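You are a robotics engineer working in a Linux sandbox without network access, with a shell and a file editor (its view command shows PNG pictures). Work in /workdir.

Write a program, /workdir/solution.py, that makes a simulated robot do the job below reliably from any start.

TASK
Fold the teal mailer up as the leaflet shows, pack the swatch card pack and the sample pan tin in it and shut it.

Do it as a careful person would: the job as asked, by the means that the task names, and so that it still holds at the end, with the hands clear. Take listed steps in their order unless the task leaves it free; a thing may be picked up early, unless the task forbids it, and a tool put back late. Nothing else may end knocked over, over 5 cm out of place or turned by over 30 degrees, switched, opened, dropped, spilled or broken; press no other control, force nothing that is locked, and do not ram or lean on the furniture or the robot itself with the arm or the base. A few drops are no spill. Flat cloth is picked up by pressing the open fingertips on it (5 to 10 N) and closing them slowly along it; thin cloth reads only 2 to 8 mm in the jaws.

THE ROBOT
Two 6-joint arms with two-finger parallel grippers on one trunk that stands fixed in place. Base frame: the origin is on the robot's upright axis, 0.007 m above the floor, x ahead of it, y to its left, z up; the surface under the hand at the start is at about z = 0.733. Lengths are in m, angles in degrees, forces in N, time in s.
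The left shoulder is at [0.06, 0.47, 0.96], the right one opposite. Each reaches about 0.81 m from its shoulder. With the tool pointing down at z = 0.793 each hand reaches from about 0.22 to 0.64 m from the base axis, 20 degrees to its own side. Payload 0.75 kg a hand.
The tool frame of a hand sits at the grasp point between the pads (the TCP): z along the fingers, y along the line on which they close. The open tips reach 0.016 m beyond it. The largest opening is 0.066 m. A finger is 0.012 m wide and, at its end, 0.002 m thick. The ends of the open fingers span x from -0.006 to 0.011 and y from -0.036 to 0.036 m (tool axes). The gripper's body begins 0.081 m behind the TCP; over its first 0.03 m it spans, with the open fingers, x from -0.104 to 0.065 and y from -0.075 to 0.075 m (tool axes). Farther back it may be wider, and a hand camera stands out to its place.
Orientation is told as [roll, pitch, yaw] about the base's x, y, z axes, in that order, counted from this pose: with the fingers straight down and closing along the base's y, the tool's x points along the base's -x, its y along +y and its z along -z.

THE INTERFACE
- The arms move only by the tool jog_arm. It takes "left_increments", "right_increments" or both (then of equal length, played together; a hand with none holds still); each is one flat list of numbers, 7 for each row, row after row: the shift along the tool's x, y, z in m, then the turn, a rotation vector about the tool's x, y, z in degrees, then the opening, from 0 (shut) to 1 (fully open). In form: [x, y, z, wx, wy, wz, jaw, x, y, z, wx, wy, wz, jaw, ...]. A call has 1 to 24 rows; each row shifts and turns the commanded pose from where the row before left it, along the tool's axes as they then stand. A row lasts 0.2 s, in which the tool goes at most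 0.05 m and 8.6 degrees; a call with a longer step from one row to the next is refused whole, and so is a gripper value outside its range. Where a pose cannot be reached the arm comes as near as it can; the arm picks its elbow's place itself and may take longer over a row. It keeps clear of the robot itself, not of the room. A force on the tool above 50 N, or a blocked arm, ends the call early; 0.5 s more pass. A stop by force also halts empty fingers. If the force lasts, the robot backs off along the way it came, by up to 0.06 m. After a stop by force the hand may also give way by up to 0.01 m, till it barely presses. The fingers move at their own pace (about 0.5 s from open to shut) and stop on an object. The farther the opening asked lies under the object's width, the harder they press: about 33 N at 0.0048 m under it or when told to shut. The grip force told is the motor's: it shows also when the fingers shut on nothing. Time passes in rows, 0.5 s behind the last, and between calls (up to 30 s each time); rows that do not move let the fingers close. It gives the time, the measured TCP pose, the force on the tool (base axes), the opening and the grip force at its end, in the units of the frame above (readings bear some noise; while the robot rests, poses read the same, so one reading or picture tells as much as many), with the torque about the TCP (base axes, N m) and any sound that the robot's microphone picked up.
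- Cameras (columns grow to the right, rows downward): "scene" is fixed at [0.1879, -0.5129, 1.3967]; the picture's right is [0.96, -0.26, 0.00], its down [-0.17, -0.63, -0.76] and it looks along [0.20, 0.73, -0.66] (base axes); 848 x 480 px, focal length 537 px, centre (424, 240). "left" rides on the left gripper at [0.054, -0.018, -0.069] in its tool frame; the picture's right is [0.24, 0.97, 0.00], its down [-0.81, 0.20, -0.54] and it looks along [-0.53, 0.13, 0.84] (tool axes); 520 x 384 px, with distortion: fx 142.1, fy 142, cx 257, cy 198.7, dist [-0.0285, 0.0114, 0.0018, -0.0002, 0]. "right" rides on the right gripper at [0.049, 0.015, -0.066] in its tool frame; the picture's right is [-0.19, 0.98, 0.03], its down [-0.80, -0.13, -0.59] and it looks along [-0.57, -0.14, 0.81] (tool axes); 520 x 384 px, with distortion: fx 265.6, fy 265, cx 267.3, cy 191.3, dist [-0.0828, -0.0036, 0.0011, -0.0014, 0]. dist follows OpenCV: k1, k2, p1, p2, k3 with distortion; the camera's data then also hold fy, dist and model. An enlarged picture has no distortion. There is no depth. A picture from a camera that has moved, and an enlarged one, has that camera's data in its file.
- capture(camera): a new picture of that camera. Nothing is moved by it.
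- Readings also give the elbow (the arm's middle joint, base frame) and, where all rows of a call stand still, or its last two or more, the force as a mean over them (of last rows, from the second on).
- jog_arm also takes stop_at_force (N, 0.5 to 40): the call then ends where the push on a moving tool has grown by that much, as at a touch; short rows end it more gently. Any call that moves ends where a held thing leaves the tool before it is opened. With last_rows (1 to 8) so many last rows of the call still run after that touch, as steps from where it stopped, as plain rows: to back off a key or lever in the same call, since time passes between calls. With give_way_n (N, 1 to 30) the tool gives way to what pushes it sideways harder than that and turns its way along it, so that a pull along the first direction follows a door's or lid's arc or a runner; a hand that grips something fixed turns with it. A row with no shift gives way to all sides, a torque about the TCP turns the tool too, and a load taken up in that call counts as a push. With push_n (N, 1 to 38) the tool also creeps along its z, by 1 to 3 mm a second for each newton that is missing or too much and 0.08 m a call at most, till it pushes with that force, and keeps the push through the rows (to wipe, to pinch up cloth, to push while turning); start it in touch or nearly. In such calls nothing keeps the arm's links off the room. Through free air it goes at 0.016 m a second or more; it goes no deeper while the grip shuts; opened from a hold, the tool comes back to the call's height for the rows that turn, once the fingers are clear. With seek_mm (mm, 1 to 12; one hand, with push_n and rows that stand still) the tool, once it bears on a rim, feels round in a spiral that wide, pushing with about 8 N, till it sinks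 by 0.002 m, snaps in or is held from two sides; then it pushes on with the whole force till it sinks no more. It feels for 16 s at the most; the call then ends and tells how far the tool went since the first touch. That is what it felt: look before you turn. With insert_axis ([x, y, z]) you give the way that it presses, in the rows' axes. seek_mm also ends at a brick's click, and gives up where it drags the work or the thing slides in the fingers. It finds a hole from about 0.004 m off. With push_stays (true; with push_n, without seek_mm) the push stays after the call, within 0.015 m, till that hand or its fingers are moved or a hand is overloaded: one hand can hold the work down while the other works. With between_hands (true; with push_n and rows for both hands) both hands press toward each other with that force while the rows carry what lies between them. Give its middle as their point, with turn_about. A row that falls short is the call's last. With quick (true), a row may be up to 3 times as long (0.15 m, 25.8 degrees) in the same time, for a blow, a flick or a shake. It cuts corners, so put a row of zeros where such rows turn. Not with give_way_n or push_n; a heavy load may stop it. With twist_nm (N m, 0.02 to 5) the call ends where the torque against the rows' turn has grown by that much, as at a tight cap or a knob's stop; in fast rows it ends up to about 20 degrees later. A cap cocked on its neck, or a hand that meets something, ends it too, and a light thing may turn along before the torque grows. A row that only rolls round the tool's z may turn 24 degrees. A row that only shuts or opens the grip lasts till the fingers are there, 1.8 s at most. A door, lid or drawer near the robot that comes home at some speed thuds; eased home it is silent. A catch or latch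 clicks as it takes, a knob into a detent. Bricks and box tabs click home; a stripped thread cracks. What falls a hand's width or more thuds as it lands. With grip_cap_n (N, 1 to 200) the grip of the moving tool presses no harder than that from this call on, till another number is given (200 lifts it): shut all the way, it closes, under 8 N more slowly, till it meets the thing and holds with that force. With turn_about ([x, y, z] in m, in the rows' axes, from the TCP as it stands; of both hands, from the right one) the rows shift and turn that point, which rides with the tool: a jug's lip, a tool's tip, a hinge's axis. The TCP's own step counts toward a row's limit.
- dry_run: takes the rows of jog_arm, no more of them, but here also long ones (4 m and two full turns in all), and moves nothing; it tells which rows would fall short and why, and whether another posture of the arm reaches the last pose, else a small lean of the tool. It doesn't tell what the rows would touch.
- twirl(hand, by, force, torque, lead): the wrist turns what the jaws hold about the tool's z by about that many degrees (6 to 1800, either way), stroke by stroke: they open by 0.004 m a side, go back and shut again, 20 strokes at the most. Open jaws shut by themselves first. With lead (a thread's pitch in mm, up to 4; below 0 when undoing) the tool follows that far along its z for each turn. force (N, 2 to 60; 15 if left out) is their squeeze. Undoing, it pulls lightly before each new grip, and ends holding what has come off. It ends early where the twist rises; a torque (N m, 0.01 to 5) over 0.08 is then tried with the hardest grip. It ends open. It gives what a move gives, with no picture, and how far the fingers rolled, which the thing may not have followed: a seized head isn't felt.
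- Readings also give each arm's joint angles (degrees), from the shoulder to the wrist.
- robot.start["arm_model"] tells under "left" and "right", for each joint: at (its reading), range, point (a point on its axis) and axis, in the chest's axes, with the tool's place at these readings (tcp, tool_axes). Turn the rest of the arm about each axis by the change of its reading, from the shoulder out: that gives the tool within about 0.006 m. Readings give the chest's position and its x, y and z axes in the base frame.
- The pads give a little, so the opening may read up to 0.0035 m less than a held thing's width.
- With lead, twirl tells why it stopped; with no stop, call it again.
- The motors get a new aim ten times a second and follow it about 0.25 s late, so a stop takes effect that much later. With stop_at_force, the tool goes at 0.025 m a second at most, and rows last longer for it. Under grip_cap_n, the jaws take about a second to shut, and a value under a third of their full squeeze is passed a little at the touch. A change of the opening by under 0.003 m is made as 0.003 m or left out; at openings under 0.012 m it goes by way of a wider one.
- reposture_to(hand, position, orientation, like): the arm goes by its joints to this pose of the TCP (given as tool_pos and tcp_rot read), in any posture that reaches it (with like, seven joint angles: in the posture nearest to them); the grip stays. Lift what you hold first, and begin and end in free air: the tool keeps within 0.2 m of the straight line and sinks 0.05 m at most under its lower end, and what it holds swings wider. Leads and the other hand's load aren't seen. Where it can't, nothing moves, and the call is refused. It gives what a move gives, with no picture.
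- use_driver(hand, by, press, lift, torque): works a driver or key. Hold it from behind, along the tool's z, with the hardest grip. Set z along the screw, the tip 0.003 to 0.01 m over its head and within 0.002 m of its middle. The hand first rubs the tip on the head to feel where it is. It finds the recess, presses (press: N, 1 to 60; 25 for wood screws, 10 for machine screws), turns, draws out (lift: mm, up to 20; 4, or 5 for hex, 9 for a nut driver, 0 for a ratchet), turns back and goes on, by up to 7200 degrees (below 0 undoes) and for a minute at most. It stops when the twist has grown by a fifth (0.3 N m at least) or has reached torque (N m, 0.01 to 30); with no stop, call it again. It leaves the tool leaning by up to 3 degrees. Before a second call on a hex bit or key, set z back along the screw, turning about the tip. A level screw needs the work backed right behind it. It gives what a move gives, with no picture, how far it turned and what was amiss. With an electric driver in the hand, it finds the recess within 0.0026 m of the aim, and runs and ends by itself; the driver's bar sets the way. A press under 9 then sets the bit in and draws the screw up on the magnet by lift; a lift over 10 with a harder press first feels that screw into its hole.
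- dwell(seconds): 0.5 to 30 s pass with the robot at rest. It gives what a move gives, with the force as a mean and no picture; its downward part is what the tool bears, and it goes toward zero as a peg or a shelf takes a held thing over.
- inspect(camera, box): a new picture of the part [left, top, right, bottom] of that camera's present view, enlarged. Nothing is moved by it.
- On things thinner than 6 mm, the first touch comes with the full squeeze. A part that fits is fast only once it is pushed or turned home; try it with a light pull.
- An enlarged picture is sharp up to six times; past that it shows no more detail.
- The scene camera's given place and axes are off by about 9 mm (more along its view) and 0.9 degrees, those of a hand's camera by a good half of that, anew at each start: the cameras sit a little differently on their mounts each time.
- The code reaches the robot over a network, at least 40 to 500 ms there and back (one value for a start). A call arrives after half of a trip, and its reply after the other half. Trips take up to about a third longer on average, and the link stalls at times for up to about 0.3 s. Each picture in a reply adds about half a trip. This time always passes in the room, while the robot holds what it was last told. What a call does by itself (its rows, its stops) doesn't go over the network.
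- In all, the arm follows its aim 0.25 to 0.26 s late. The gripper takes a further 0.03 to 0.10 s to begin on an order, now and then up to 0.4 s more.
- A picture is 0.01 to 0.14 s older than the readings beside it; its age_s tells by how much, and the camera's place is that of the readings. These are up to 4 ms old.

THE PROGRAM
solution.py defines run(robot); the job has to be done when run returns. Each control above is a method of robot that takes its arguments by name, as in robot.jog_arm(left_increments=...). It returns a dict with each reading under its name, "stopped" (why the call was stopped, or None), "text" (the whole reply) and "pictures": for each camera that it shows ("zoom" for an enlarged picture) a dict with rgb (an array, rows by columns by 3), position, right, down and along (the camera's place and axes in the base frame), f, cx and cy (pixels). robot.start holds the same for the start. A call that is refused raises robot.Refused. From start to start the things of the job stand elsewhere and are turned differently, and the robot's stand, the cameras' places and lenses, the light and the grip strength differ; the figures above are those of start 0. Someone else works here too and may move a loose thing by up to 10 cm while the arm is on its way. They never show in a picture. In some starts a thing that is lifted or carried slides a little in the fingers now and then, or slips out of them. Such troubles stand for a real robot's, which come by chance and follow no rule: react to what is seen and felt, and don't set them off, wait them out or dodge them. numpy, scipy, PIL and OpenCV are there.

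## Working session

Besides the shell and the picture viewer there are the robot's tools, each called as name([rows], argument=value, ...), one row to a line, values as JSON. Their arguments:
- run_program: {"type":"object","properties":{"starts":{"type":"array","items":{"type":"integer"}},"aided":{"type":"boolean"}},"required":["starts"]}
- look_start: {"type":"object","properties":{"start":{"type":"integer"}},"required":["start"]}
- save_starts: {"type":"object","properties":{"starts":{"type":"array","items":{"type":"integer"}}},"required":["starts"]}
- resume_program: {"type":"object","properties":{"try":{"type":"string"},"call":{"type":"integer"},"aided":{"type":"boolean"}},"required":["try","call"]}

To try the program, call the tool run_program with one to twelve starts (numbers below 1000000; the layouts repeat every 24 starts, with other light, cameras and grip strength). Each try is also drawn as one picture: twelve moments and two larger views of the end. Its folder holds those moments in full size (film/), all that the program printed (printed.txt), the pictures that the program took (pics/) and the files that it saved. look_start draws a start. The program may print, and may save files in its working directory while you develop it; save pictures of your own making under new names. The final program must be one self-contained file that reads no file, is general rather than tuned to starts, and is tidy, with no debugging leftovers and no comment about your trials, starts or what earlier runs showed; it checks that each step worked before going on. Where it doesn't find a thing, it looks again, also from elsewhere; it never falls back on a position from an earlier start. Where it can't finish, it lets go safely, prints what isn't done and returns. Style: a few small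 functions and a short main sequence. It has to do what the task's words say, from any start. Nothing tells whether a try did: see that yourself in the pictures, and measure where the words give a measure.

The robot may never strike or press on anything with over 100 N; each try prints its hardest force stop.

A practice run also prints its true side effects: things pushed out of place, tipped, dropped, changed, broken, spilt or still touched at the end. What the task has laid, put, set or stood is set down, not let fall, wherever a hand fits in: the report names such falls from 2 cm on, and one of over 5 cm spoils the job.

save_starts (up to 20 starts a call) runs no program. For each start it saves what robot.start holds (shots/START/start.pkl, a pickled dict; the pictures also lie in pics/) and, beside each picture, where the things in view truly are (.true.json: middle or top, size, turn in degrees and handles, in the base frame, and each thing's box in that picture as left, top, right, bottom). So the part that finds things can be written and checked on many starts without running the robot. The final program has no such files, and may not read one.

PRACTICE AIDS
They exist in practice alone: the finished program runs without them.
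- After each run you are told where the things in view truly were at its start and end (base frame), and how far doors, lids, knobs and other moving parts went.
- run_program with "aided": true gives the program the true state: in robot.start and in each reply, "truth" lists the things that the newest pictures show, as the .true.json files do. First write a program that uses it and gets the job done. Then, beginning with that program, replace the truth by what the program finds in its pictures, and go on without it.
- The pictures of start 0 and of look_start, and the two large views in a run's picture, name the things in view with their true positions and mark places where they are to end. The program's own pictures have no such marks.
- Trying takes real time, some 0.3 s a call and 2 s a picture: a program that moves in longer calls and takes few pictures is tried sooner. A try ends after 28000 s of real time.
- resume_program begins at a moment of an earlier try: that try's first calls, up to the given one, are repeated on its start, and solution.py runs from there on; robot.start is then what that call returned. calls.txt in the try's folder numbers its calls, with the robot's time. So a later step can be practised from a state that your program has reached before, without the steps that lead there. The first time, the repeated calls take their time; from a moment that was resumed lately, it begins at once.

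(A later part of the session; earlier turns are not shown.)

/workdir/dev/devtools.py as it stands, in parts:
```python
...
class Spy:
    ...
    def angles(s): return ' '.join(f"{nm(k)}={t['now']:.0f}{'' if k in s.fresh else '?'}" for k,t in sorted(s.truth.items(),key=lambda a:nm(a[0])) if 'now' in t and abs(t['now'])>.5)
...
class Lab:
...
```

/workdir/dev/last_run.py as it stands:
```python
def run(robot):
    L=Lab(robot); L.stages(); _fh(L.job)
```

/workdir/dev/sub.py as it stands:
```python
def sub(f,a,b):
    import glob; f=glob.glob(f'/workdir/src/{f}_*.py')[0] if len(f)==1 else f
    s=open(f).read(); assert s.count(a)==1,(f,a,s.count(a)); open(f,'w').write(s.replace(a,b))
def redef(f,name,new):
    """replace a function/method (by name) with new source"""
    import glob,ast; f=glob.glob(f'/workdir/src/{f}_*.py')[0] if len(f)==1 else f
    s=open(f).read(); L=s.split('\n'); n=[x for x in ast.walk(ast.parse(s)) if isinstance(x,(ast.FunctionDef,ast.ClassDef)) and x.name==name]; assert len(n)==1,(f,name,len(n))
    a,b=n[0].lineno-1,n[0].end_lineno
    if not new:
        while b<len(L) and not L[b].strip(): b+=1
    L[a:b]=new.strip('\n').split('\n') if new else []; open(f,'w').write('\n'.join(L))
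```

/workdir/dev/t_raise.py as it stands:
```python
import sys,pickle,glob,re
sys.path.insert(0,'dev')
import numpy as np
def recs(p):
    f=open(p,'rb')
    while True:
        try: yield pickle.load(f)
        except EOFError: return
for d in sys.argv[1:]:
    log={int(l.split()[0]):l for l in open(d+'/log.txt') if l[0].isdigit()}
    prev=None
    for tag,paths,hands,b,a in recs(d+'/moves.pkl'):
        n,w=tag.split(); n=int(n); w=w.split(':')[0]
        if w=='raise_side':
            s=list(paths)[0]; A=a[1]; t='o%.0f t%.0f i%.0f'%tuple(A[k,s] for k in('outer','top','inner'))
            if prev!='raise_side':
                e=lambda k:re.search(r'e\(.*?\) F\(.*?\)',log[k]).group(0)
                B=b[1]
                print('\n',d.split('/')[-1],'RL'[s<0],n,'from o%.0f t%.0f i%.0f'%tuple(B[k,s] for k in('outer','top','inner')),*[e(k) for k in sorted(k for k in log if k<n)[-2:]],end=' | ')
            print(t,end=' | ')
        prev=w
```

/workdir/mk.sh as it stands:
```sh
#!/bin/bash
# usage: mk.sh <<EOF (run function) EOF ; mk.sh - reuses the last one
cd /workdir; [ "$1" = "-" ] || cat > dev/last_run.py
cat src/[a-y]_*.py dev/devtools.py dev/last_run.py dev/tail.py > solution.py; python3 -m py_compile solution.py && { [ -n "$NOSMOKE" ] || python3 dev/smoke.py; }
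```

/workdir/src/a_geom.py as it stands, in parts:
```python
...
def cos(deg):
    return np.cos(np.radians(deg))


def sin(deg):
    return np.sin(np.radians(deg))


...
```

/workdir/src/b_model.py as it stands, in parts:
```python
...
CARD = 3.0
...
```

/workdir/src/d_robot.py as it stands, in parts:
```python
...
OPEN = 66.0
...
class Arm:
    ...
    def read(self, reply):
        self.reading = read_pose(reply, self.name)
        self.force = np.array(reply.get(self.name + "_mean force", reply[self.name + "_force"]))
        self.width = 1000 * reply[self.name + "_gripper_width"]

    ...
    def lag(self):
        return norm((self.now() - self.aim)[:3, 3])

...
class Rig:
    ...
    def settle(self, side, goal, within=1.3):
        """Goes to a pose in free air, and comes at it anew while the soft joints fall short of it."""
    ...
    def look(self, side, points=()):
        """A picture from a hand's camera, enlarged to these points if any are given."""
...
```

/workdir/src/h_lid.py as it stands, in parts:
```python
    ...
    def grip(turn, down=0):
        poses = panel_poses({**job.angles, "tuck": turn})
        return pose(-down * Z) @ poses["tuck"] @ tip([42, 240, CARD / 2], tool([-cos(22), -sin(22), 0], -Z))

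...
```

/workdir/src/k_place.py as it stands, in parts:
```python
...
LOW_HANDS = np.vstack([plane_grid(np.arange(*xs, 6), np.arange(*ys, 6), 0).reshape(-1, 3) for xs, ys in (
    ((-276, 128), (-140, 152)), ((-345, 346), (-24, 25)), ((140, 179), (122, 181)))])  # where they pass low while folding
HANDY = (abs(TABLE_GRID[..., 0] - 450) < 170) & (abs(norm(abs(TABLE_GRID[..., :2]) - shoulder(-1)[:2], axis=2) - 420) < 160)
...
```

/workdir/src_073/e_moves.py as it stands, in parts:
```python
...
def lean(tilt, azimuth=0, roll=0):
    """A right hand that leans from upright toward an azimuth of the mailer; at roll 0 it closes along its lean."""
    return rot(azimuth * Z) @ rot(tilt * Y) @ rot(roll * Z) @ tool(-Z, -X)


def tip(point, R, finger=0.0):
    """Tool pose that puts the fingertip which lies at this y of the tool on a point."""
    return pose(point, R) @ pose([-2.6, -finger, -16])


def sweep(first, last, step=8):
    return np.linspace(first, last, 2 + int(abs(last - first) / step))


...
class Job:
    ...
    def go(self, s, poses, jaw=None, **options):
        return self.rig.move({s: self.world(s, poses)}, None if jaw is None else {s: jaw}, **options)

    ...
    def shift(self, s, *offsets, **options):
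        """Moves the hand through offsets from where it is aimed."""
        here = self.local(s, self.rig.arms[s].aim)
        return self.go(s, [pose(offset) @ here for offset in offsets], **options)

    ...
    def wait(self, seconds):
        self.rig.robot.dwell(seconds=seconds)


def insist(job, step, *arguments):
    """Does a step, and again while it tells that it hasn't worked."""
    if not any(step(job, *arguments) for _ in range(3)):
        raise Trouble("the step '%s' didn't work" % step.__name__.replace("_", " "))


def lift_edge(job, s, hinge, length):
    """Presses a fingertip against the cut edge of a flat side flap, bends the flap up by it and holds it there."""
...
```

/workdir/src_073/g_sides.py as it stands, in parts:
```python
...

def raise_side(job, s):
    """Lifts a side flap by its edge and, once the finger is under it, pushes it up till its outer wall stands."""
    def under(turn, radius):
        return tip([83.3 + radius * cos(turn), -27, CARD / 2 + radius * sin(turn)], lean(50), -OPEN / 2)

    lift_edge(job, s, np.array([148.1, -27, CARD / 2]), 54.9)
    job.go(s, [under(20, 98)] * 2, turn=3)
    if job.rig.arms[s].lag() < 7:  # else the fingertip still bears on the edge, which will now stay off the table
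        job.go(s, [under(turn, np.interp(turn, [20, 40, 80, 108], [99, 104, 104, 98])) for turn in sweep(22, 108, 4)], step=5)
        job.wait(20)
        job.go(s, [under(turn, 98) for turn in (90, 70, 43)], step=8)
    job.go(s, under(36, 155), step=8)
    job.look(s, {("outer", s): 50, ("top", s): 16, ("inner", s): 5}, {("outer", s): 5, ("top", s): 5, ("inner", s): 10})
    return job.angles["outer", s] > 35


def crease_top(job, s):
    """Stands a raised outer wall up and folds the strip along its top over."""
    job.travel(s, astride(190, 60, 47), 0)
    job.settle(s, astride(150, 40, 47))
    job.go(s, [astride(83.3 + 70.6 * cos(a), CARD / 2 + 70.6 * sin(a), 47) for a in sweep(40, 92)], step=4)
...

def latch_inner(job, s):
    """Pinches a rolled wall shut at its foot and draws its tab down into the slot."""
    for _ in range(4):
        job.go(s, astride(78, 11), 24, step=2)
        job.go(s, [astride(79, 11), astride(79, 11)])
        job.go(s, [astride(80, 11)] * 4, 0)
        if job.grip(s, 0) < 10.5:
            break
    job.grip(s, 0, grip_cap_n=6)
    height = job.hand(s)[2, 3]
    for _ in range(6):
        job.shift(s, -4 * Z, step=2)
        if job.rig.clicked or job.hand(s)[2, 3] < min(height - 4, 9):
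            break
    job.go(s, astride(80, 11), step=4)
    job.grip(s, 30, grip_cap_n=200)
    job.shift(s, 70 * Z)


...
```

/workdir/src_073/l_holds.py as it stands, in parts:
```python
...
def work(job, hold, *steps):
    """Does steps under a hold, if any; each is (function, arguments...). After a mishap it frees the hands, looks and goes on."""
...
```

```bash
cd /workdir; f(){ ./lx 080 $1 $2 $3 150 | sed 's/ box(.*t[0-9.]*)//'; echo; }; f 4807 385 413; f 4807 509 536; f 4807 548 555; f 4807 839 846; ./lx 080 48016 475 482 130;  ./lx 080 48016 555 559 130
```

```text
385 R(175 -27 8) e(1 -1 2) F(2 -1 10) w66 
386 R(175 -27 6) e(1 -1 4) F(6 -3 20) w66 
387 R(175 -27 8) e(1 -1 2) F(1 1 3) w66 
388 R(160 -30 9) e(12 6 1) F(21 -7 13) w66 
389 R(160 -30 13) e(12 5 -3) F(12 0 -5) w66 
390 R(147 -29 44) e(14 4 -1) F(19 -6 6) w66 Rinn=26 Rtop=10
392 [raise_side] R(154 -27 60) e(2 3 16) F(18 -12 31) w64 Rinn=61 Rtop=-0
393 R(187 -27 118) e(1 -2 -3) F(-2 5 -5) w66 Rinn=28 Rtop=1
395 R(130 17 216) e(0 1 0) F(3 -7 -1) w66 
397 [lift_edge] R(175 -27 60) e(-2 1 2) F(4 -4 2) w66 
398 R(175 -27 17) e(1 -2 -1) F(0 1 4) w66 
399 R(175 -27 17) e(1 1 0) F(0 1 2) w66 
400 R(175 -27 10) e(1 -1 0) F(1 1 4) w66 
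401 R(175 -27 8) e(1 0 2) F(3 -2 10) w66 
402 R(175 -27 6) e(1 0 4) F(7 -4 15) w66 
403 R(175 -27 8) e(1 -1 2) F(-1 1 -1) w66 
404 R(160 -30 9) e(2 3 1) F(7 -4 4) w66 
405 R(160 -30 13) e(-2 1 1) F(-1 1 -6) w66 
406 R(147 -29 44) e(0 1 1) F(1 -1 -5) w66 Rinn=38 Rout=8 Rtop=5
408 [raise_side] R(154 -27 60) e(1 0 0) F(-1 0 2) w66 Rinn=36 Rout=6
410 R(32 -27 120) e(0 2 3) F(5 -4 3) w66 Rinn=58 Rout=78 Rtop=11 back=84
412 R(134 -27 94) e(1 0 0) F(-1 1 2) w66 Rinn=32 Rout=43 Rtop=1
413 R(187 -27 118) e(1 -1 0) F(-4 6 -4) w66 

509 L(-175 -27 6) e(1 0 4) F(-2 -1 12) w66 
510 L(-175 -27 8) e(1 -1 2) F(2 4 -3) w66 
511 L(-159 -30 8) e(-12 4 1) F(-22 -12 16) w66 
512 L(-159 -30 13) e(-12 3 -4) F(-14 -1 -3) w66 
513 L(-147 -29 44) e(-14 3 -1) F(-19 -8 6) w66 Linn=26 Ltop=10
515 [raise_side] L(-154 -27 60) e(2 1 17) F(-16 -12 32) w64 Linn=66 Ltop=-0
516 L(-187 -27 118) e(0 -1 -3) F(4 5 -5) w66 Linn=31
518 L(-126 3 212) e(0 2 2) F(-3 -7 0) w66 
520 [lift_edge] L(-175 -27 60) e(0 -1 -1) F(-1 -1 2) w66 Ltop=1
521 L(-175 -27 17) e(1 -2 1) F(1 2 3) w66 
522 L(-175 -27 17) e(0 0 1) F(0 1 3) w66 
523 L(-175 -27 10) e(-1 0 0) F(0 0 5) w66 
524 L(-175 -27 8) e(-1 0 2) F(-4 -3 10) w66 
525 L(-175 -27 6) e(-1 0 4) F(-5 -3 14) w66 
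526 L(-175 -27 8) e(-1 0 2) F(3 7 -2) w66 
527 L(-159 -30 8) e(-9 7 1) F(-17 -9 16) w66 
528 L(-159 -30 13) e(2 5 1) F(1 2 -5) w66 
529 L(-147 -29 44) e(-1 3 -1) F(0 1 -5) w66 Linn=40 Lout=7 Ltop=4
531 [raise_side] L(-154 -27 60) e(-2 1 -3) F(0 0 2) w66 Linn=37 Lout=4
533 L(-32 -27 120) e(0 4 0) F(-5 -4 1) w66 Linn=30
535 L(-134 -27 94) e(0 1 -1) F(2 1 3) w66 Lout=7 Ltop=-0
536 L(-187 -27 118) e(0 1 -2) F(3 6 -5) w66 

548 L(-147 -29 44) e(1 2 1) F(0 0 -5) w66 Linn=34 Lout=13 Ltop=2
550 [raise_side] L(-154 -27 60) e(0 -1 0) F(1 1 3) w66 Linn=31 Lout=11
552 L(-32 -27 120) e(0 3 1) F(-5 -4 3) w66 
554 L(-134 -27 94) e(0 1 0) F(1 1 2) w66 Lout=9 Ltop=-0
555 L(-187 -27 118) e(1 1 -2) F(3 6 -5) w66 

839 L(-147 -29 44) e(0 2 -1) F(-1 0 -5) w66 Lout=16
841 [raise_side] L(-154 -27 60) e(0 0 -1) F(2 1 3) w66 
843 L(-32 -27 120) e(0 4 2) F(-5 -4 3) w66 Lfe=88 Linn=63 Lout=40 Ltop=11
845 L(-134 -27 94) e(0 1 -2) F(0 1 4) w66 Lbe=83 Lfe=84 Linn=36 Lout=42 Ltop=1
846 L(-187 -27 118) e(0 1 -2) F(2 6 -5) w66 

476 [stand_back_wall] R(135 108 70) e(-1 1 0) F(2 -9 3) w0 box(0 -1 0 y-1 t0) 
477 R(70 89 37) e(1 -1 0) F(4 -9 4) w0 box(0 -1 0 y-1 t0) 
478 R(70 89 37) e(0 1 0) F(3 -9 4) w0 box(1 -2 0 y-1 t0) Rwin=-1 back=75
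479 R(135 108 70) e(1 0 -5) F(-3 10 -7) w0 box(1 -2 0 y-1 t0) 
482 R(129 15 215) e(0 2 1) F(3 -7 0) w66 box(1 -2 0 y-1 t0) 
555 R(70 89 37) e(0 0 -1) F(4 -8 2) w0 box(0 -1 0 y0 t0) 
556 R(70 89 37) e(0 -1 -1) F(3 -9 4) w0 box(1 -1 0 y-1 t0) back=87
557 R(135 108 70) e(0 -1 -3) F(-2 9 -6) w0 box(1 -1 0 y-1 t0) 
```

```bash
cd /workdir
python dev/t_raise.py runs/073_start* | cut -c1-150 | head -32; f(){ ./lx 080 $1 $2 $3 150 | sed 's/ box(.*t[0-9.]*)//' | grep '='; echo; }; f 4807 418 444; f 4807 449 476; f 4807 851 877; f 48016 604 626; grep -o 'back=[0-9]*' runs/080_start48016/steps.txt | head -4 | tr '\n' ' '
```

```text
 073_start120 R 433 from o-0 t8 i35 e(10 4 -3) F(9 4 -6) e(10 3 2) F(15 -5 2) | o6 t7 i29 | o88 t10 i36 | o50 t1 i19 | o50 t1 i19 | o50 t1 i19 | 
 073_start120 L 507 from o-0 t7 i35 e(-11 4 -3) F(-13 0 -4) e(-12 3 0) F(-17 -5 2) | o6 t6 i28 | o49 t9 i34 | o51 t1 i19 | o51 t1 i19 | o51 t1 i19 | 
 073_start123 R 386 from o-0 t12 i37 e(12 4 -4) F(12 -1 -6) e(10 3 3) F(14 -4 2) | o6 t6 i29 | o90 t10 i35 | o51 t1 i20 | o51 t1 i20 | o51 t1 i20 | 
 073_start123 L 463 from o-0 t7 i34 e(-10 4 -3) F(-9 3 -5) e(-11 5 1) F(-16 -4 4) | o-0 t-0 i43 | o-0 t-0 i20 | o-0 t-0 i20 | 
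 073_start123 L 482 from o8 t7 i32 e(-3 3 0) F(-4 1 -5) e(-2 0 -2) F(-2 -2 -5) | o7 t5 i29 | o50 t9 i37 | o50 t1 i20 | o50 t1 i20 | o50 t1 i20 | 
 073_start128 R 464 from o-0 t9 i33 e(11 4 -3) F(10 2 -6) e(10 6 1) F(13 -1 2) | o6 t6 i27 | o90 t10 i33 | o51 t1 i18 | o51 t1 i18 | o51 t1 i18 | 
 073_start128 L 541 from o-0 t10 i30 e(-10 6 -3) F(-10 2 -4) e(-10 6 1) F(-13 -2 1) | o6 t7 i25 | o52 t11 i30 | o51 t1 i16 | o51 t1 i16 | o51 t1 i16 |
 073_start130 R 410 from o15 t13 i12 e(10 3 -4) F(9 3 -6) e(3 1 0) F(4 -1 -4) | o14 t8 i7 | o90 t28 i12 | o51 t14 i1 | o51 t14 i1 | o51 t14 i1 | 
 073_start130 L 488 from o14 t13 i12 e(-11 6 -3) F(-13 -1 -2) e(-4 3 -1) F(-5 -2 -3) | o14 t7 i7 | o90 t30 i13 | o51 t16 i1 | o51 t16 i1 | o51 t16 i1 
 073_start131 R 405 from o-0 t6 i33 e(12 4 -4) F(10 5 -3) e(14 5 0) F(17 -3 3) | o-0 t-0 i37 | o-0 t0 i17 | o-0 t0 i17 | 
 073_start131 R 420 from o13 t7 i29 e(-1 2 1) F(0 0 -5) e(1 1 1) F(2 -1 -5) | o8 t6 i26 | o90 t13 i36 | o51 t1 i19 | o51 t1 i19 | o51 t1 i19 | 
 073_start131 L 495 from o10 t15 i16 e(-10 6 -4) F(-8 2 -4) e(-3 3 -1) F(-3 1 -4) | o11 t11 i11 | o90 t23 i17 | o51 t11 i6 | o51 t11 i6 | o51 t11 i6 |
 073_start133 R 522 from o-0 t11 i35 e(10 6 -2) F(9 1 -5) e(8 6 4) F(9 -2 1) | o6 t6 i27 | o90 t9 i33 | o51 t1 i18 | o51 t1 i18 | o51 t1 i18 | 
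 073_start133 L 601 from o-0 t11 i32 e(-10 3 -2) F(-11 -1 -4) e(-10 4 1) F(-12 -2 1) | o6 t7 i25 | o90 t11 i31 | o51 t1 i16 | o51 t1 i16 | o51 t1 i16 
 073_start135 R 447 from o16 t12 i11 e(12 5 -3) F(12 2 -5) e(2 2 -2) F(4 -1 -5) | o16 t7 i6 | o90 t29 i12 | o51 t15 i1 | o51 t15 i1 | o51 t15 i1 | 
 073_start135 L 524 from o16 t12 i11 e(-11 4 -3) F(-9 3 -5) e(-3 2 1) F(-3 0 -5) | o16 t7 i7 | o90 t27 i13 | o51 t14 i1 | o51 t14 i1 | o51 t14 i1 | 
 073_start139 R 448 from o-0 t10 i35 e(11 4 -3) F(10 0 -5) e(8 7 4) F(11 -1 0) | o7 t6 i27 | o90 t10 i34 | o51 t1 i18 | o51 t1 i18 | o51 t1 i18 | 
 073_start139 L 532 from o-0 t9 i31 e(-10 5 -2) F(-12 -1 -4) e(-10 8 1) F(-15 -2 2) | o6 t7 i25 | o52 t13 i32 | o51 t1 i16 | o51 t1 i16 | o51 t1 i16 |
 073_start142 R 337 from o-0 t9 i38 e(11 5 -3) F(12 1 -6) e(6 6 5) F(10 0 2) | o6 t6 i29 | o88 t10 i36 | o50 t1 i20 | o50 t1 i20 | o50 t1 i20 | 
 073_start142 L 416 from o-0 t8 i36 e(-10 6 -3) F(-11 2 -5) e(-9 6 3) F(-14 -2 2) | o6 t6 i28 | o51 t10 i35 | o51 t1 i19 | o51 t1 i19 | o51 t1 i19 | 
 073_start17 R 368 from o-0 t6 i34 e(12 5 -3) F(11 1 -5) e(13 5 0) F(19 -7 4) | o-0 t-0 i41 | o-0 t0 i18 | o-0 t0 i18 | 
 073_start17 R 387 from o10 t7 i30 e(1 1 -1) F(1 -1 -5) e(2 1 -2) F(2 -1 -6) | o8 t5 i27 | o90 t11 i37 | o51 t1 i20 | o51 t1 i20 | o51 t1 i20 | 
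 073_start17 L 466 from o10 t13 i22 e(-11 5 -3) F(-10 1 -4) e(-4 3 1) F(-3 -1 -3) | o11 t9 i16 | o90 t22 i23 | o51 t10 i9 | o51 t10 i9 | o51 t10 i9 | 
 073_start4 R 493 from o-0 t14 i33 e(10 4 -2) F(10 2 -5) e(6 3 1) F(7 1 -1) | o7 t6 i26 | o90 t11 i31 | o51 t1 i17 | o51 t1 i17 | o51 t1 i17 | 
 073_start4 L 569 from o-0 t7 i36 e(-10 7 -3) F(-14 -1 -5) e(-10 8 3) F(-16 -3 3) | o7 t5 i27 | o50 t11 i37 | o51 t1 i19 | o51 t1 i19 | o51 t1 i19 | 
 073_start5 R 352 from o-0 t7 i34 e(11 3 -3) F(16 -1 -4) e(11 4 1) F(18 -4 4) | o-0 t-0 i36 | o-0 t0 i21 | o-0 t0 i21 | 
 073_start5 R 367 from o10 t7 i32 e(0 3 2) F(1 3 -3) e(0 -1 0) F(2 -2 -5) | o7 t6 i28 | o90 t11 i38 | o51 t1 i20 | o51 t1 i20 | o51 t1 i20 | 
 073_start5 L 474 from o-0 t9 i30 e(-10 3 -3) F(-12 0 -5) e(-12 5 -1) F(-15 -3 2) | o6 t6 i27 | o50 t10 i34 | o51 t1 i17 | o51 t1 i17 | o51 t1 i17 | 
422 R(81 0 72) e(2 0 1) F(6 -5 3) w0 Rbe=89 Rout=90
423 R(68 0 53) e(-2 3 9) F(5 -4 10) w0 Rbe=91 Rfe=94 Rinn=52 Rtop=59
425 R(145 0 50) e(0 -2 0) F(-2 1 2) w0 Rbe=84 Rfe=89 Rinn=32 Rout=46 Rtop=36
427 [roll_inner] R(69 -12 73) e(1 0 1) F(6 -5 4) w66 Rbe=89 Rout=88 back=83
429 R(75 0 17) e(-1 0 3) F(-7 3 3) w22 Rinn=79 Rout=90 Rtop=85
430 R(79 0 17) e(2 0 4) F(-3 1 -1) w8 Rinn=110 Rtop=70
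431 [latch_inner] R(78 0 11) e(-2 2 5) F(6 -3 4) w24 Rinn=97 Rout=89
433 R(80 0 11) e(1 2 4) F(-5 4 -2) w8 Rinn=111 Rout=90 front=87
438 R(80 0 -1) e(1 4 10) F(14 -7 15) w9 Rinn=109
439 R(80 0 -5) e(1 5 12) F(12 -8 18) w9 Rtop=72
442 R(80 0 11) e(3 0 -3) F(-10 7 -3) w9 front=89
443 R(80 0 11) e(3 0 1) F(-5 4 -6) w30 Rtop=70

449 [crease_top] R(190 0 60) e(1 -1 -2) F(0 1 2) w0 Rout=52
454 R(68 0 53) e(-6 1 9) F(3 -7 10) w0 Rbe=100 Rinn=71 Rout=64 Rtop=46
456 R(145 0 50) e(1 0 1) F(-1 1 3) w0 Rbe=84 Rinn=65 Rout=51 back=84
458 [roll_inner] R(69 -12 73) e(1 -1 -2) F(5 -5 2) w66 Rbe=89 Rout=88
460 R(75 0 17) e(0 2 3) F(-4 1 1) w21 Rinn=97 Rtop=69
461 R(79 0 17) e(2 2 2) F(-7 4 -3) w8 Rinn=111 Rout=90
462 [latch_inner] R(78 0 11) e(-2 3 5) F(6 -2 4) w24 Rinn=100 Rtop=66
464 R(80 0 11) e(1 3 3) F(-9 6 0) w8 Rinn=110 Rtop=70
469 R(80 0 -1) e(1 5 9) F(10 -6 14) w9 Rinn=108 Rtop=72

855 L(-81 0 72) e(0 1 1) F(-5 -5 3) w0 Lbe=90 Lfe=90 Lout=90 front=89
856 L(-68 0 53) e(3 4 9) F(-4 -6 11) w0 Linn=61 Ltop=50
858 L(-145 0 50) e(0 -1 0) F(1 2 3) w0 Lbe=82 Lfe=84 Linn=37 Lout=37 Ltop=31
860 [roll_inner] L(-69 -12 73) e(-1 0 0) F(-5 -5 3) w66 Lbe=89 Lfe=89 Lout=88
862 L(-75 0 17) e(-1 3 5) F(1 3 5) w20 Linn=92 Lout=90 Ltop=74
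863 L(-79 0 17) e(-3 3 5) F(3 2 1) w8 Linn=111 Ltop=69
864 [latch_inner] L(-78 0 11) e(3 3 4) F(-7 -2 4) w24 Linn=101 Lout=89 Ltop=63
866 L(-80 0 11) e(-2 4 3) F(8 7 -4) w8 Linn=113 Lout=90 Ltop=67
876 L(-80 0 11) e(-3 3 -4) F(-3 -2 0) w30 Linn=106 Ltop=64
877 L(-80 0 81) e(0 1 0) F(-1 0 -5) w30 Lbe=85 Lfe=85 Linn=67 Lout=53 Ltop=38

607 R(81 0 72) e(1 2 0) F(8 -6 4) w0 Rbe=90 Rinn=24 Rout=90 Rtop=7
608 R(68 0 53) e(-2 4 7) F(4 -2 8) w0 Rinn=32 Rtop=82
610 R(145 0 50) e(-1 -1 0) F(-1 1 3) w0 Rbe=85 Rinn=21 Rout=43 Rtop=50
612 [roll_inner] R(69 -12 73) e(1 1 0) F(5 -5 4) w66 Rbe=89 Rout=86
614 R(75 0 17) e(-3 4 7) F(-4 3 10) w22 Rinn=68 Rout=90 Rtop=93
615 R(79 0 17) e(0 5 7) F(-2 2 3) w8 Rinn=110 Rtop=70
616 [latch_inner] R(78 0 11) e(-3 3 4) F(5 -3 5) w24 Rinn=91 Rout=89 Rtop=76
618 R(80 0 11) e(-1 5 3) F(-5 5 0) w8 Rinn=111 Rout=90 Rtop=69
621 R(80 0 7) e(-1 5 6) F(6 -3 12) w9 Rinn=105 Rtop=75
622 R(80 0 3) e(-1 5 9) F(10 -6 13) w9 Rinn=100 Rtop=80 heard: click
623 R(80 0 11) e(0 3 1) F(-6 4 0) w9 back=88

back=40 back=37 back=86 back=73 
```

```bash
cd /workdir; cat > /tmp/e.py <<'E'
exec(open('dev/sub.py').read())
redef('g','raise_side','''def raise_side(job, s):
    """Lifts a side flap by its edge, gets a finger under it and pushes it up till its outer wall stands."""
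    def under(turn, radius):
        return tip([83.3 + radius * cos(turn), -27, CARD / 2 + radius * sin(turn)], lean(50), -OPEN / 2)

    arm = job.rig.arms[s]
    lift_edge(job, s, np.array([148.1, -27, CARD / 2]), 54.9)
    if arm.lag() > 8:  # the fingertip still bears on the edge, which will now stay off the table
        job.shift(s, [15, 0, 3], [34, 0, 5], step=4)
        job.settle(s, under(2, 128))
        job.go(s, [under(2, 108), under(10, 101)], step=3)
    job.go(s, [under(20, 98)] * 2, step=5, turn=3)
    if arm.lag() < 7:
        job.go(s, [under(turn, np.interp(turn, [20, 40, 80, 108], [98, 101, 101, 97])) for turn in sweep(22, 108, 4)], step=5)
        job.wait(20)
        job.go(s, [under(turn, 98) for turn in (90, 70, 43)], step=8)
    job.go(s, under(36, 155), step=8)
    job.look(s, {("outer", s): 50, ("top", s): 16, ("inner", s): 5}, {("outer", s): 5, ("top", s): 5, ("inner", s): 10})
    return job.angles["outer", s] > 35
''')
sub('g','''def latch_inner(job, s):
    """Pinches a rolled wall shut at its foot and draws its tab down into the slot."""''','''def latch_inner(job, s, squeeze):
    """Pinches a rolled wall shut at its foot and, with so many newtons of grip, draws its tab down into the slot."""''')
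sub('g','grip_cap_n=6)','grip_cap_n=squeeze)')
sub('g','''    job.grip(s, 30, grip_cap_n=200)
    job.shift(s, 70 * Z)
''','''    job.grip(s, 30, grip_cap_n=200)
''')
sub('g','''    latch_inner(job, s)
''','''    for squeeze in (6, 12):
        if not job.rig.clicked:
            latch_inner(job, s, squeeze)
    job.grip(s, 30)
    job.shift(s, 70 * Z)
''')
sub('k','((-345, 346), (-24, 25))','((-345, 346), (-36, 25))')
E
python /tmp/e.py; ./mk.sh <<'E' 2>&1 | tail -3
def old_tilt(job,s):
    lift_edge(job, s, np.array([148.1, -27, CARD / 2]), 54.9)
    u=lambda turn,radius: tip([83.3 + radius * cos(turn), -27, CARD / 2 + radius * sin(turn)], lean(50), -OPEN / 2)
    job.go(s,[u(20,98)]*2,turn=3); job.go(s,u(36,155),step=8); job.look(s,{("top",s):5,("inner",s):20}); return True
def run(robot):
    L=Lab(robot,'080_start4807/fold_sides'); job=L.job
    work(job, (hold_front, -1), (fold_ear, 1, "back"), (fold_ear, 1, "front"), (stand_back_wall, 1), (raise_side, 1), (roll_side, 1))
    insist(job,hold_front,1); old_tilt(job,-1); insist(job,raise_side,-1); insist(job,roll_side,-1)
E
```

```text
smoke ok 217
```

resume_program(try="080_start4807", call=336, aided=true)

```text
start 4807: the program ran to its end; ended at 1774 s after 229 calls; force stops 1, the hardest at 50 N; side effects: post box is still touched; post box front is still touched; post box left side is still touched; post box left inner is still touched; picture: runs/081_start4807/film.png
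truly, at the start (base frame, m): teal mailer middle [0.362, 0.011, 0.744], turned -96.0 degrees; swatch card pack middle [0.258, -0.29, 0.751], turned 25.0 degrees; teal mailer inside top [0.366, 0.011, 0.746], turned -96.0 degrees; sample pan tin middle [0.347, 0.31, 0.752], turned -67.0 degrees; teal mailer left inner wall middle [0.381, 0.186, 0.744], turned to -0.0 degrees (shut 90.0, open 0.0); teal mailer left wall top middle [0.378, 0.155, 0.744], turned to -0.0 degrees (shut 90.0, open 0.0); teal mailer right outer wall middle [0.35, -0.101, 0.744], turned to -0.0 degrees (shut 90.0, open 0.0); teal mailer right wall top middle [0.346, -0.133, 0.744], turned to -0.0 degrees (shut 90.0, open 0.0); teal mailer left outer wall middle [0.374, 0.123, 0.744], turned to -0.0 degrees (shut 90.0, open 0.0); teal mailer right front ear middle [0.272, -0.082, 0.744], turned to -0.0 degrees (shut 90.0, open 0.0); teal mailer right inner wall middle [0.343, -0.164, 0.744], turned to -0.0 degrees (shut 90.0, open 0.0); teal mailer left front ear middle [0.294, 0.121, 0.744], turned to -0.0 degrees (shut 90.0, open 0.0); teal mailer right back ear middle [0.43, -0.099, 0.744], turned to 0.0 degrees (shut 90.0, open 0.0); teal mailer left back ear middle [0.452, 0.104, 0.744], turned to 0.0 degrees (shut 90.0, open 0.0); teal mailer front wall middle [0.282, 0.02, 0.744], turned to 0.0 degrees (shut 90.0, open 0.0); teal mailer back wall middle [0.442, 0.002, 0.744], turned to -0.0 degrees (shut 90.0, open 0.0)
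truly, at the end (base frame, m): teal mailer middle [0.371, 0.008, 0.744], turned -89.0 degrees; swatch card pack middle [0.258, -0.29, 0.751], turned 25.0 degrees; teal mailer inside top [0.375, 0.008, 0.746], turned -89.0 degrees; sample pan tin middle [0.311, 0.373, 0.752], turned -15.0 degrees; teal mailer left outer wall middle [0.37, 0.091, 0.773], turned to 90.4 degrees (shut 90.0, open 0.0); teal mailer left inner wall middle [0.37, 0.085, 0.777], turned to 116.0 degrees (shut 90.0, open 0.0); teal mailer left front ear middle [0.34, 0.088, 0.772], turned to 90.0 degrees (shut 90.0, open 0.0); teal mailer left back ear middle [0.4, 0.088, 0.772], turned to 90.0 degrees (shut 90.0, open 0.0); teal mailer left wall top middle [0.37, 0.088, 0.804], turned to 63.7 degrees (shut 90.0, open 0.0); teal mailer front wall middle [0.319, 0.007, 0.773], turned to 88.7 degrees (shut 90.0, open 0.0); teal mailer right wall top middle [0.372, -0.072, 0.802], turned to 92.4 degrees (shut 90.0, open 0.0); teal mailer right inner wall middle [0.372, -0.068, 0.774], turned to 86.9 degrees (shut 90.0, open 0.0); teal mailer right outer wall middle [0.372, -0.076, 0.773], turned to 89.5 degrees (shut 90.0, open 0.0); teal mailer back wall middle [0.423, 0.008, 0.773], turned to 88.6 degrees (shut 90.0, open 0.0); teal mailer right back ear middle [0.401, -0.072, 0.772], turned to 89.4 degrees (shut 90.0, open 0.0); teal mailer left lid wing middle [0.424, 0.102, 0.852], turned to 0.0 degrees (shut 90.0, open 0.0)
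truly, parts that move: teal mailer left inner wall turns from 90 (shut) to 0 (open) degrees: -0 at the start, -0.1 to 116.9 on the way, 116 at the end; teal mailer left wall top turns from 90 (shut) to 0 (open) degrees: -0 at the start, -0.7 to 73.7 on the way, 63.7 at the end; teal mailer right outer wall turns from 90 (shut) to 0 (open) degrees: -0 at the start, -0.1 to 90.6 on the way, 89.5 at the end; teal mailer right wall top turns from 90 (shut) to 0 (open) degrees: -0 at the start, -0 to 92.7 on the way, 92.4 at the end; teal mailer left outer wall turns from 90 (shut) to 0 (open) degrees: -0 at the start, -0.1 to 90.4 on the way, 90.4 at the end; teal mailer right front ear turns from 90 (shut) to 0 (open) degrees: -0 at the start, -24.1 to 146.9 on the way, 89.4 at the end; teal mailer right inner wall turns from 90 (shut) to 0 (open) degrees: -0 at the start, -0 to 109.8 on the way, 86.9 at the end; teal mailer left front ear turns from 90 (shut) to 0 (open) degrees: -0 at the start, -22.6 to 140.1 on the way, 90 at the end
```

```bash
cd /workdir; d=$(ls -d runs/*_start4807 | tail -1); echo $d; tail -n +6 $d/steps.txt | cut -c1-120; sed -n '/\[lift_edge\]/,$p' $d/log.txt | grep -v '^#' | sed 's/ box(.*t[0-9.]*)//' | grep 'inn=\|top=\|out=\|heard' | cut -c1-110 | head -70
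```

```text
runs/081_start4807
399 work R q91/91 Rout=51 Rtop=4 Rinn=15
 !! 435 heard: click
442 roll_side R q89/90 Rbe=89(-4) Rout=90 Rtop=80(-30) Rinn=99(-37)
451 roll_side R q92/91 back=89 Rtop=93 Rinn=87(+11)
458 run R q91
471 run L q89
486 run L q90 Ltop=-0(+9) Linn=30(-12)
506 run L q89/89 Lout=10 Ltop=-1(+6) Linn=30(-20)
525 run L q83/90 Lout=42 Ltop=1(+14) Linn=36(-17)
 !! 563 stopped in row 3 (left hand): the force on the tool passed its limit at 50 N (the readings are from after the st
TROUBLE Trouble stopped in row 3 (left hand): the force on the tool passed its limit at 50 N (the readings insist:944 <g
389 R(147 -29 44) e(3 4 1) F(5 0 -4) w66 Rinn=34 Rtop=15
391 [raise_side] R(154 -27 60) e(2 0 -1) F(-2 1 2) w66 Rinn=22 Rout=8 Rtop=8
393 R(32 -27 119) e(2 2 0) F(8 -5 2) w66 Rfe=90 Rinn=29 Rout=90 Rtop=14
395 R(134 -27 94) e(1 -1 -1) F(-1 0 3) w66 Rfe=88 Rinn=15 Rout=51 Rtop=4
405 R(81 0 72) e(1 1 0) F(7 -5 4) w0 Rbe=90 Rfe=90 Rinn=16 Rout=90 Rtop=9 back=84
406 R(68 0 53) e(-2 2 6) F(5 -4 7) w0 Rfe=92 Rinn=23 Rtop=89
408 R(145 0 50) e(-1 -3 -1) F(0 0 3) w0 Rbe=84 Rfe=88 Rinn=15 Rout=48 Rtop=53
410 [roll_inner] R(69 -12 73) e(0 -1 0) F(7 -5 4) w66 Rbe=89 Rfe=89 Rout=90
412 R(75 0 17) e(-1 3 7) F(-5 4 7) w22 Rinn=69 Rtop=92
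413 R(79 0 17) e(-2 3 8) F(-7 5 -1) w17 Rinn=88 Rtop=79
414 [latch_inner] R(78 0 11) e(-4 2 5) F(6 -2 6) w23 Rinn=82 Rtop=82
416 R(80 0 11) e(0 2 4) F(-5 4 0) w10 Rinn=110 Rtop=69
417 R(80 0 11) e(1 2 4) F(-3 3 1) w8 Rtop=70
420 R(80 0 3) e(1 4 9) F(12 -6 16) w9 Rinn=106 Rtop=74 front=87
421 R(80 0 -1) e(1 4 9) F(13 -5 14) w9 Rinn=105 Rtop=76
422 R(80 0 -5) e(1 5 12) F(14 -10 21) w9 Rtop=77
423 R(80 0 -9) e(1 5 16) F(24 -14 25) w9 Rinn=103
426 R(80 0 11) e(3 1 -1) F(-7 6 -7) w30 Rinn=102
429 R(80 0 11) e(3 1 1) F(-7 5 0) w8 Rtop=79
435 R(80 0 -5) e(2 4 12) F(19 -11 21) w9 Rinn=100 Rtop=80 back=87 heard: click
447 R(80 0 46) e(-3 0 16) F(10 -10 25) w0 Rbe=91 Rfe=91 Rinn=86 Rtop=93
480 L(-147 -29 44) e(-11 3 3) F(-17 -7 6) w66 Linn=34 Ltop=7
482 [old_tilt] L(-154 -27 60) e(1 2 16) F(-17 -10 31) w64 Linn=64 Ltop=-0
483 L(-187 -27 118) e(1 -1 -1) F(3 4 -5) w66 Linn=30
487 [lift_edge] L(-175 -27 60) e(0 0 -1) F(0 1 3) w66 Ltop=1
496 L(-147 -29 44) e(1 2 1) F(-1 0 -5) w66 Linn=40 Lout=7 Ltop=5
498 [raise_side] L(-154 -27 60) e(-1 0 0) F(0 1 2) w66 Linn=37 Lout=6
500 L(-32 -27 119) e(1 3 1) F(-5 -4 2) w66 Linn=60 Lout=34 Ltop=11
502 L(-134 -27 94) e(1 1 0) F(1 1 3) w66 Linn=30 Lout=10 Ltop=-1
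515 L(-147 -29 44) e(1 2 0) F(-1 0 -5) w66 Linn=32 Lout=14 Ltop=1
517 [raise_side] L(-154 -27 60) e(0 -1 -1) F(1 1 3) w66 Linn=30
519 L(-32 -27 119) e(0 3 1) F(-5 -4 3) w65 Lfe=88 Linn=64 Lout=36 Ltop=11
521 L(-134 -27 94) e(1 0 -1) F(1 0 2) w66 Lbe=84 Lfe=84 Linn=36 Lout=42 Ltop=1
531 L(-81 0 72) e(-1 2 2) F(-4 -4 4) w0 Lbe=89 Lfe=89 Linn=39 Lout=88 Ltop=3
532 L(-68 0 53) e(1 3 10) F(-4 -5 10) w0 Linn=62 Lout=90 Ltop=49
534 L(-145 0 50) e(-1 -2 -1) F(2 1 3) w0 Lbe=84 Lfe=84 Linn=37 Lout=42 Ltop=30
536 [roll_inner] L(-69 -12 73) e(-2 0 -1) F(-5 -5 3) w66 Lbe=89 Lfe=89 Lout=86
538 L(-75 0 17) e(-1 2 5) F(2 1 4) w20 Linn=93 Lout=90 Ltop=74
539 L(-79 0 17) e(-2 2 4) F(4 2 1) w9 Linn=110 Ltop=70
540 [latch_inner] L(-78 0 11) e(0 3 6) F(-5 -2 6) w24 Linn=102 Ltop=65
542 L(-80 0 11) e(-1 3 5) F(6 5 0) w8 Linn=112 Ltop=68
552 L(-80 0 11) e(-4 0 -4) F(-3 -1 0) w30 Linn=106 Ltop=64
553 L(-78 0 11) e(-3 1 -2) F(-6 -2 0) w24 Ltop=62
554 L(-79 0 11) e(-4 0 -3) F(10 8 -3) w25 Linn=109
555 L(-80 0 11) e(-4 0 -4) F(9 6 -2) w8 Linn=116
561 L(-80 0 -5) e(-3 1 11) F(-21 -19 26) w9 Ltop=64
```

```bash
cd /workdir && ls && cat src/g_sides.py && cat final.sh mk.sh
```

```text
__pycache__
dev
final.sh
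final_078.py
lg
lx
mk.sh
pics
runs
shots
solution.py
src
src_073
st
start0
view
# ---------------------------------------------------------------- the ears and the side walls

def fold_ear(job, s, wall, angle=145):
    """Sweeps an ear of an upright wall round to an angle with a fingertip, and holds it there."""
    def at(turn, gap=0.0, out=38):
        poses = panel_poses({wall: job.angles[wall], (wall + " ear", 1): turn})
        azimuth = 4 if e < 0 else np.interp(turn, [0, 100], [0, -22])
        return tip(carry(poses[wall + " ear", 1], [80 + out, e * 84, -gap]), lean(52, azimuth, 15 * e))

    e, now = END[wall], job.angles[wall + " ear", s]
    job.travel(s, at(now, 18, 70) @ pose(-20 * Z), 0)
    job.go(s, at(now, 18))
    job.go(s, [at(turn, 2) for turn in sweep(now, angle)], step=8)
    job.wait(25)
    job.go(s, [at(turn, 2) for turn in sweep(angle, 55)], step=8)
    job.go(s, at(55, 2) @ pose(-45 * Z))
    job.look(s, {wall: 78, (wall + " ear", s): 85})
    return job.angles[wall + " ear", s] > 76


def stand_back_wall(job, s):
    """Pushes the back wall upright from behind."""
    def at(angle, gap=0.0):
        return tip(carry(panel_poses({"back": angle})["back"], [70, 98, -gap]), lean(64, 16, 190))

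    job.travel(s, at(70, 22) @ pose(-75 * Z), 0)
    job.go(s, at(70, 22))
    job.go(s, [at(75), at(92), at(70, 22)], step=5)
    job.go(s, at(70, 22) @ pose(-75 * Z))
    job.look(s, {"back": 84})
    return job.angles["back"] > 78


def astride(x, z, tilt=0, jaw=0, y=0):
    """The hand over a side wall, leaning away from the lid, with its inner fingertip at x and z."""
    return tip([x, y, z], rot((30 - 0.6 * max(tilt, 0)) * X) @ lean(tilt), jaw / 2)


def raise_side(job, s):
    """Lifts a side flap by its edge, gets a finger under it and pushes it up till its outer wall stands."""
    def under(turn, radius):
        return tip([83.3 + radius * cos(turn), -27, CARD / 2 + radius * sin(turn)], lean(50), -OPEN / 2)

    arm = job.rig.arms[s]
    lift_edge(job, s, np.array([148.1, -27, CARD / 2]), 54.9)
    if arm.lag() > 8:  # the fingertip still bears on the edge, which will now stay off the table
        job.shift(s, [15, 0, 3], [34, 0, 5], step=4)
        job.settle(s, under(2, 128))
        job.go(s, [under(2, 108), under(10, 101)], step=3)
    job.go(s, [under(20, 98)] * 2, step=5, turn=3)
    if arm.lag() < 7:
        job.go(s, [under(turn, np.interp(turn, [20, 40, 80, 108], [98, 101, 101, 97])) for turn in sweep(22, 108, 4)], step=5)
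        job.wait(20)
        job.go(s, [under(turn, 98) for turn in (90, 70, 43)], step=8)
    job.go(s, under(36, 155), step=8)
    job.look(s, {("outer", s): 50, ("top", s): 16, ("inner", s): 5}, {("outer", s): 5, ("top", s): 5, ("inner", s): 10})
    return job.angles["outer", s] > 35


def crease_top(job, s):
    """Stands a raised outer wall up and folds the strip along its top over."""
    job.travel(s, astride(190, 60, 47), 0)
    job.settle(s, astride(150, 40, 47))
    job.go(s, [astride(83.3 + 70.6 * cos(a), CARD / 2 + 70.6 * sin(a), 47) for a in sweep(40, 92)], step=4)
    job.go(s, [astride(x, z, 47) for x, z in ((76, 70), (70, 67), (68, 60), (68, 53))], step=2)
    job.wait(20)
    job.go(s, [astride(x, z, 47) for x, z in ((72, 70), (100, 72), (145, 50))], step=5)


def roll_inner(job, s):
    """Holds the outer wall up with one finger and rolls the inner wall down with the other, till its tab meets the base."""
    def rolled(angle):
        x, z = 77.5 - 46 * cos(angle) - 1.5 * sin(angle), 61.5 - 46 * sin(angle) + 1.5 * cos(angle)
        tilt = np.interp(angle, [-55, -20, 0, 50], [58, 35, 25, 0])
        jaw = min((86 - x) / cos(tilt), OPEN)
        return astride(x, z, tilt, jaw, -tilt / 6), jaw

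    first = rolled(-55)[0]
    job.follow(s, [(pose(offset) @ first, OPEN) for offset in ([62, 0, 0], [40, 0, -4], [20, 0, -1], [0, 0, 0])], step=5)
    job.follow(s, [rolled(angle) for angle in sweep(-55, 76)], step=3)
    job.go(s, [astride(79, 17)] * 3, 0, step=2)


def latch_inner(job, s, squeeze):
    """Pinches a rolled wall shut at its foot and, with so many newtons of grip, draws its tab down into the slot."""
    for _ in range(4):
        job.go(s, astride(78, 11), 24, step=2)
        job.go(s, [astride(79, 11), astride(79, 11)])
        job.go(s, [astride(80, 11)] * 4, 0)
        if job.grip(s, 0) < 10.5:
            break
    job.grip(s, 0, grip_cap_n=squeeze)
    height = job.hand(s)[2, 3]
    for _ in range(6):
        job.shift(s, -4 * Z, step=2)
        if job.rig.clicked or job.hand(s)[2, 3] < min(height - 4, 9):
            break
    job.go(s, astride(80, 11), step=4)
    job.grip(s, 30, grip_cap_n=200)


def is_rolled(job, s):
    job.look(s, {("outer", s): 90, ("top", s): 86, ("inner", s): 93, "back": 88}, {("outer", s): 52, ("top", s): 50, ("inner", s): 62})
    return job.angles["outer", s] > 80


def press_top(job, s):
    """Presses a rolled wall's tab right home, with the fingertips across the wall's top."""
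    T = tip([78, 0, 61], rot(20 * Z) @ rot(28 * X) @ lean(0, 0, -90))
    job.travel(s, pose([40, -10, 40]) @ T, 0)
    job.settle(s, pose(9 * Z) @ T)
    job.go(s, [pose([2, 0, -15]) @ T] * 4, step=3)
    job.go(s, pose(25 * Z) @ T)


def roll_side(job, s):
    """Rolls a raised side flap over the ears, till its tab is heard and seen to be home."""
    job.rig.clicked = False
    crease_top(job, s)
    roll_inner(job, s)
    for squeeze in (6, 12):
        if not job.rig.clicked:
            latch_inner(job, s, squeeze)
    job.grip(s, 30)
    job.shift(s, 70 * Z)
    for presses in range(4):
        if not is_rolled(job, s):
            return False
        if presses and job.rig.clicked or presses == 3:
            break
        press_top(job, s)
    for name in ("outer", "top", "inner", "front ear", "back ear"):
        job.angles[name, s] = 90
        del job.play[name, s]
    job.play.update(front=1.5, back=1.5)
    return True


#!/bin/bash
python - <<'P'
import glob,re,ast
s='\n\n\n'.join(open(f).read().strip('\n') for f in sorted(glob.glob('/workdir/src/[a-y]_*.py')))+'\n'
s=re.sub(r'\n{4,}','\n\n\n',s); open('/workdir/solution.py','w').write(s)
t=ast.parse(s)
used={n.id for n in ast.walk(t) if isinstance(n,ast.Name) and isinstance(n.ctx,ast.Load)}|{n.attr for n in ast.walk(t) if isinstance(n,ast.Attribute) and isinstance(n.ctx,ast.Load)}
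defs={n.name for n in ast.walk(t) if isinstance(n,(ast.FunctionDef,ast.ClassDef))}|{n.id for n in ast.walk(t) if isinstance(n,ast.Name) and isinstance(n.ctx,ast.Store)}|{a.asname or a.name for n in ast.walk(t) if isinstance(n,(ast.Import,ast.ImportFrom)) for a in n.names}|{n.arg for n in ast.walk(t) if isinstance(n,ast.arg)}
import builtins
print('unused',defs-used,'undefined',{n.id for n in ast.walk(t) if isinstance(n,ast.Name)}-defs-set(dir(builtins)),'lines',s.count('\n'),'longest',max(map(len,s.split('\n'))))
P
#!/bin/bash
# usage: mk.sh <<EOF (run function) EOF ; mk.sh - reuses the last one
cd /workdir; [ "$1" = "-" ] || cat > dev/last_run.py
cat src/[a-y]_*.py dev/devtools.py dev/last_run.py dev/tail.py > solution.py; python3 -m py_compile solution.py && { [ -n "$NOSMOKE" ] || python3 dev/smoke.py; }
```

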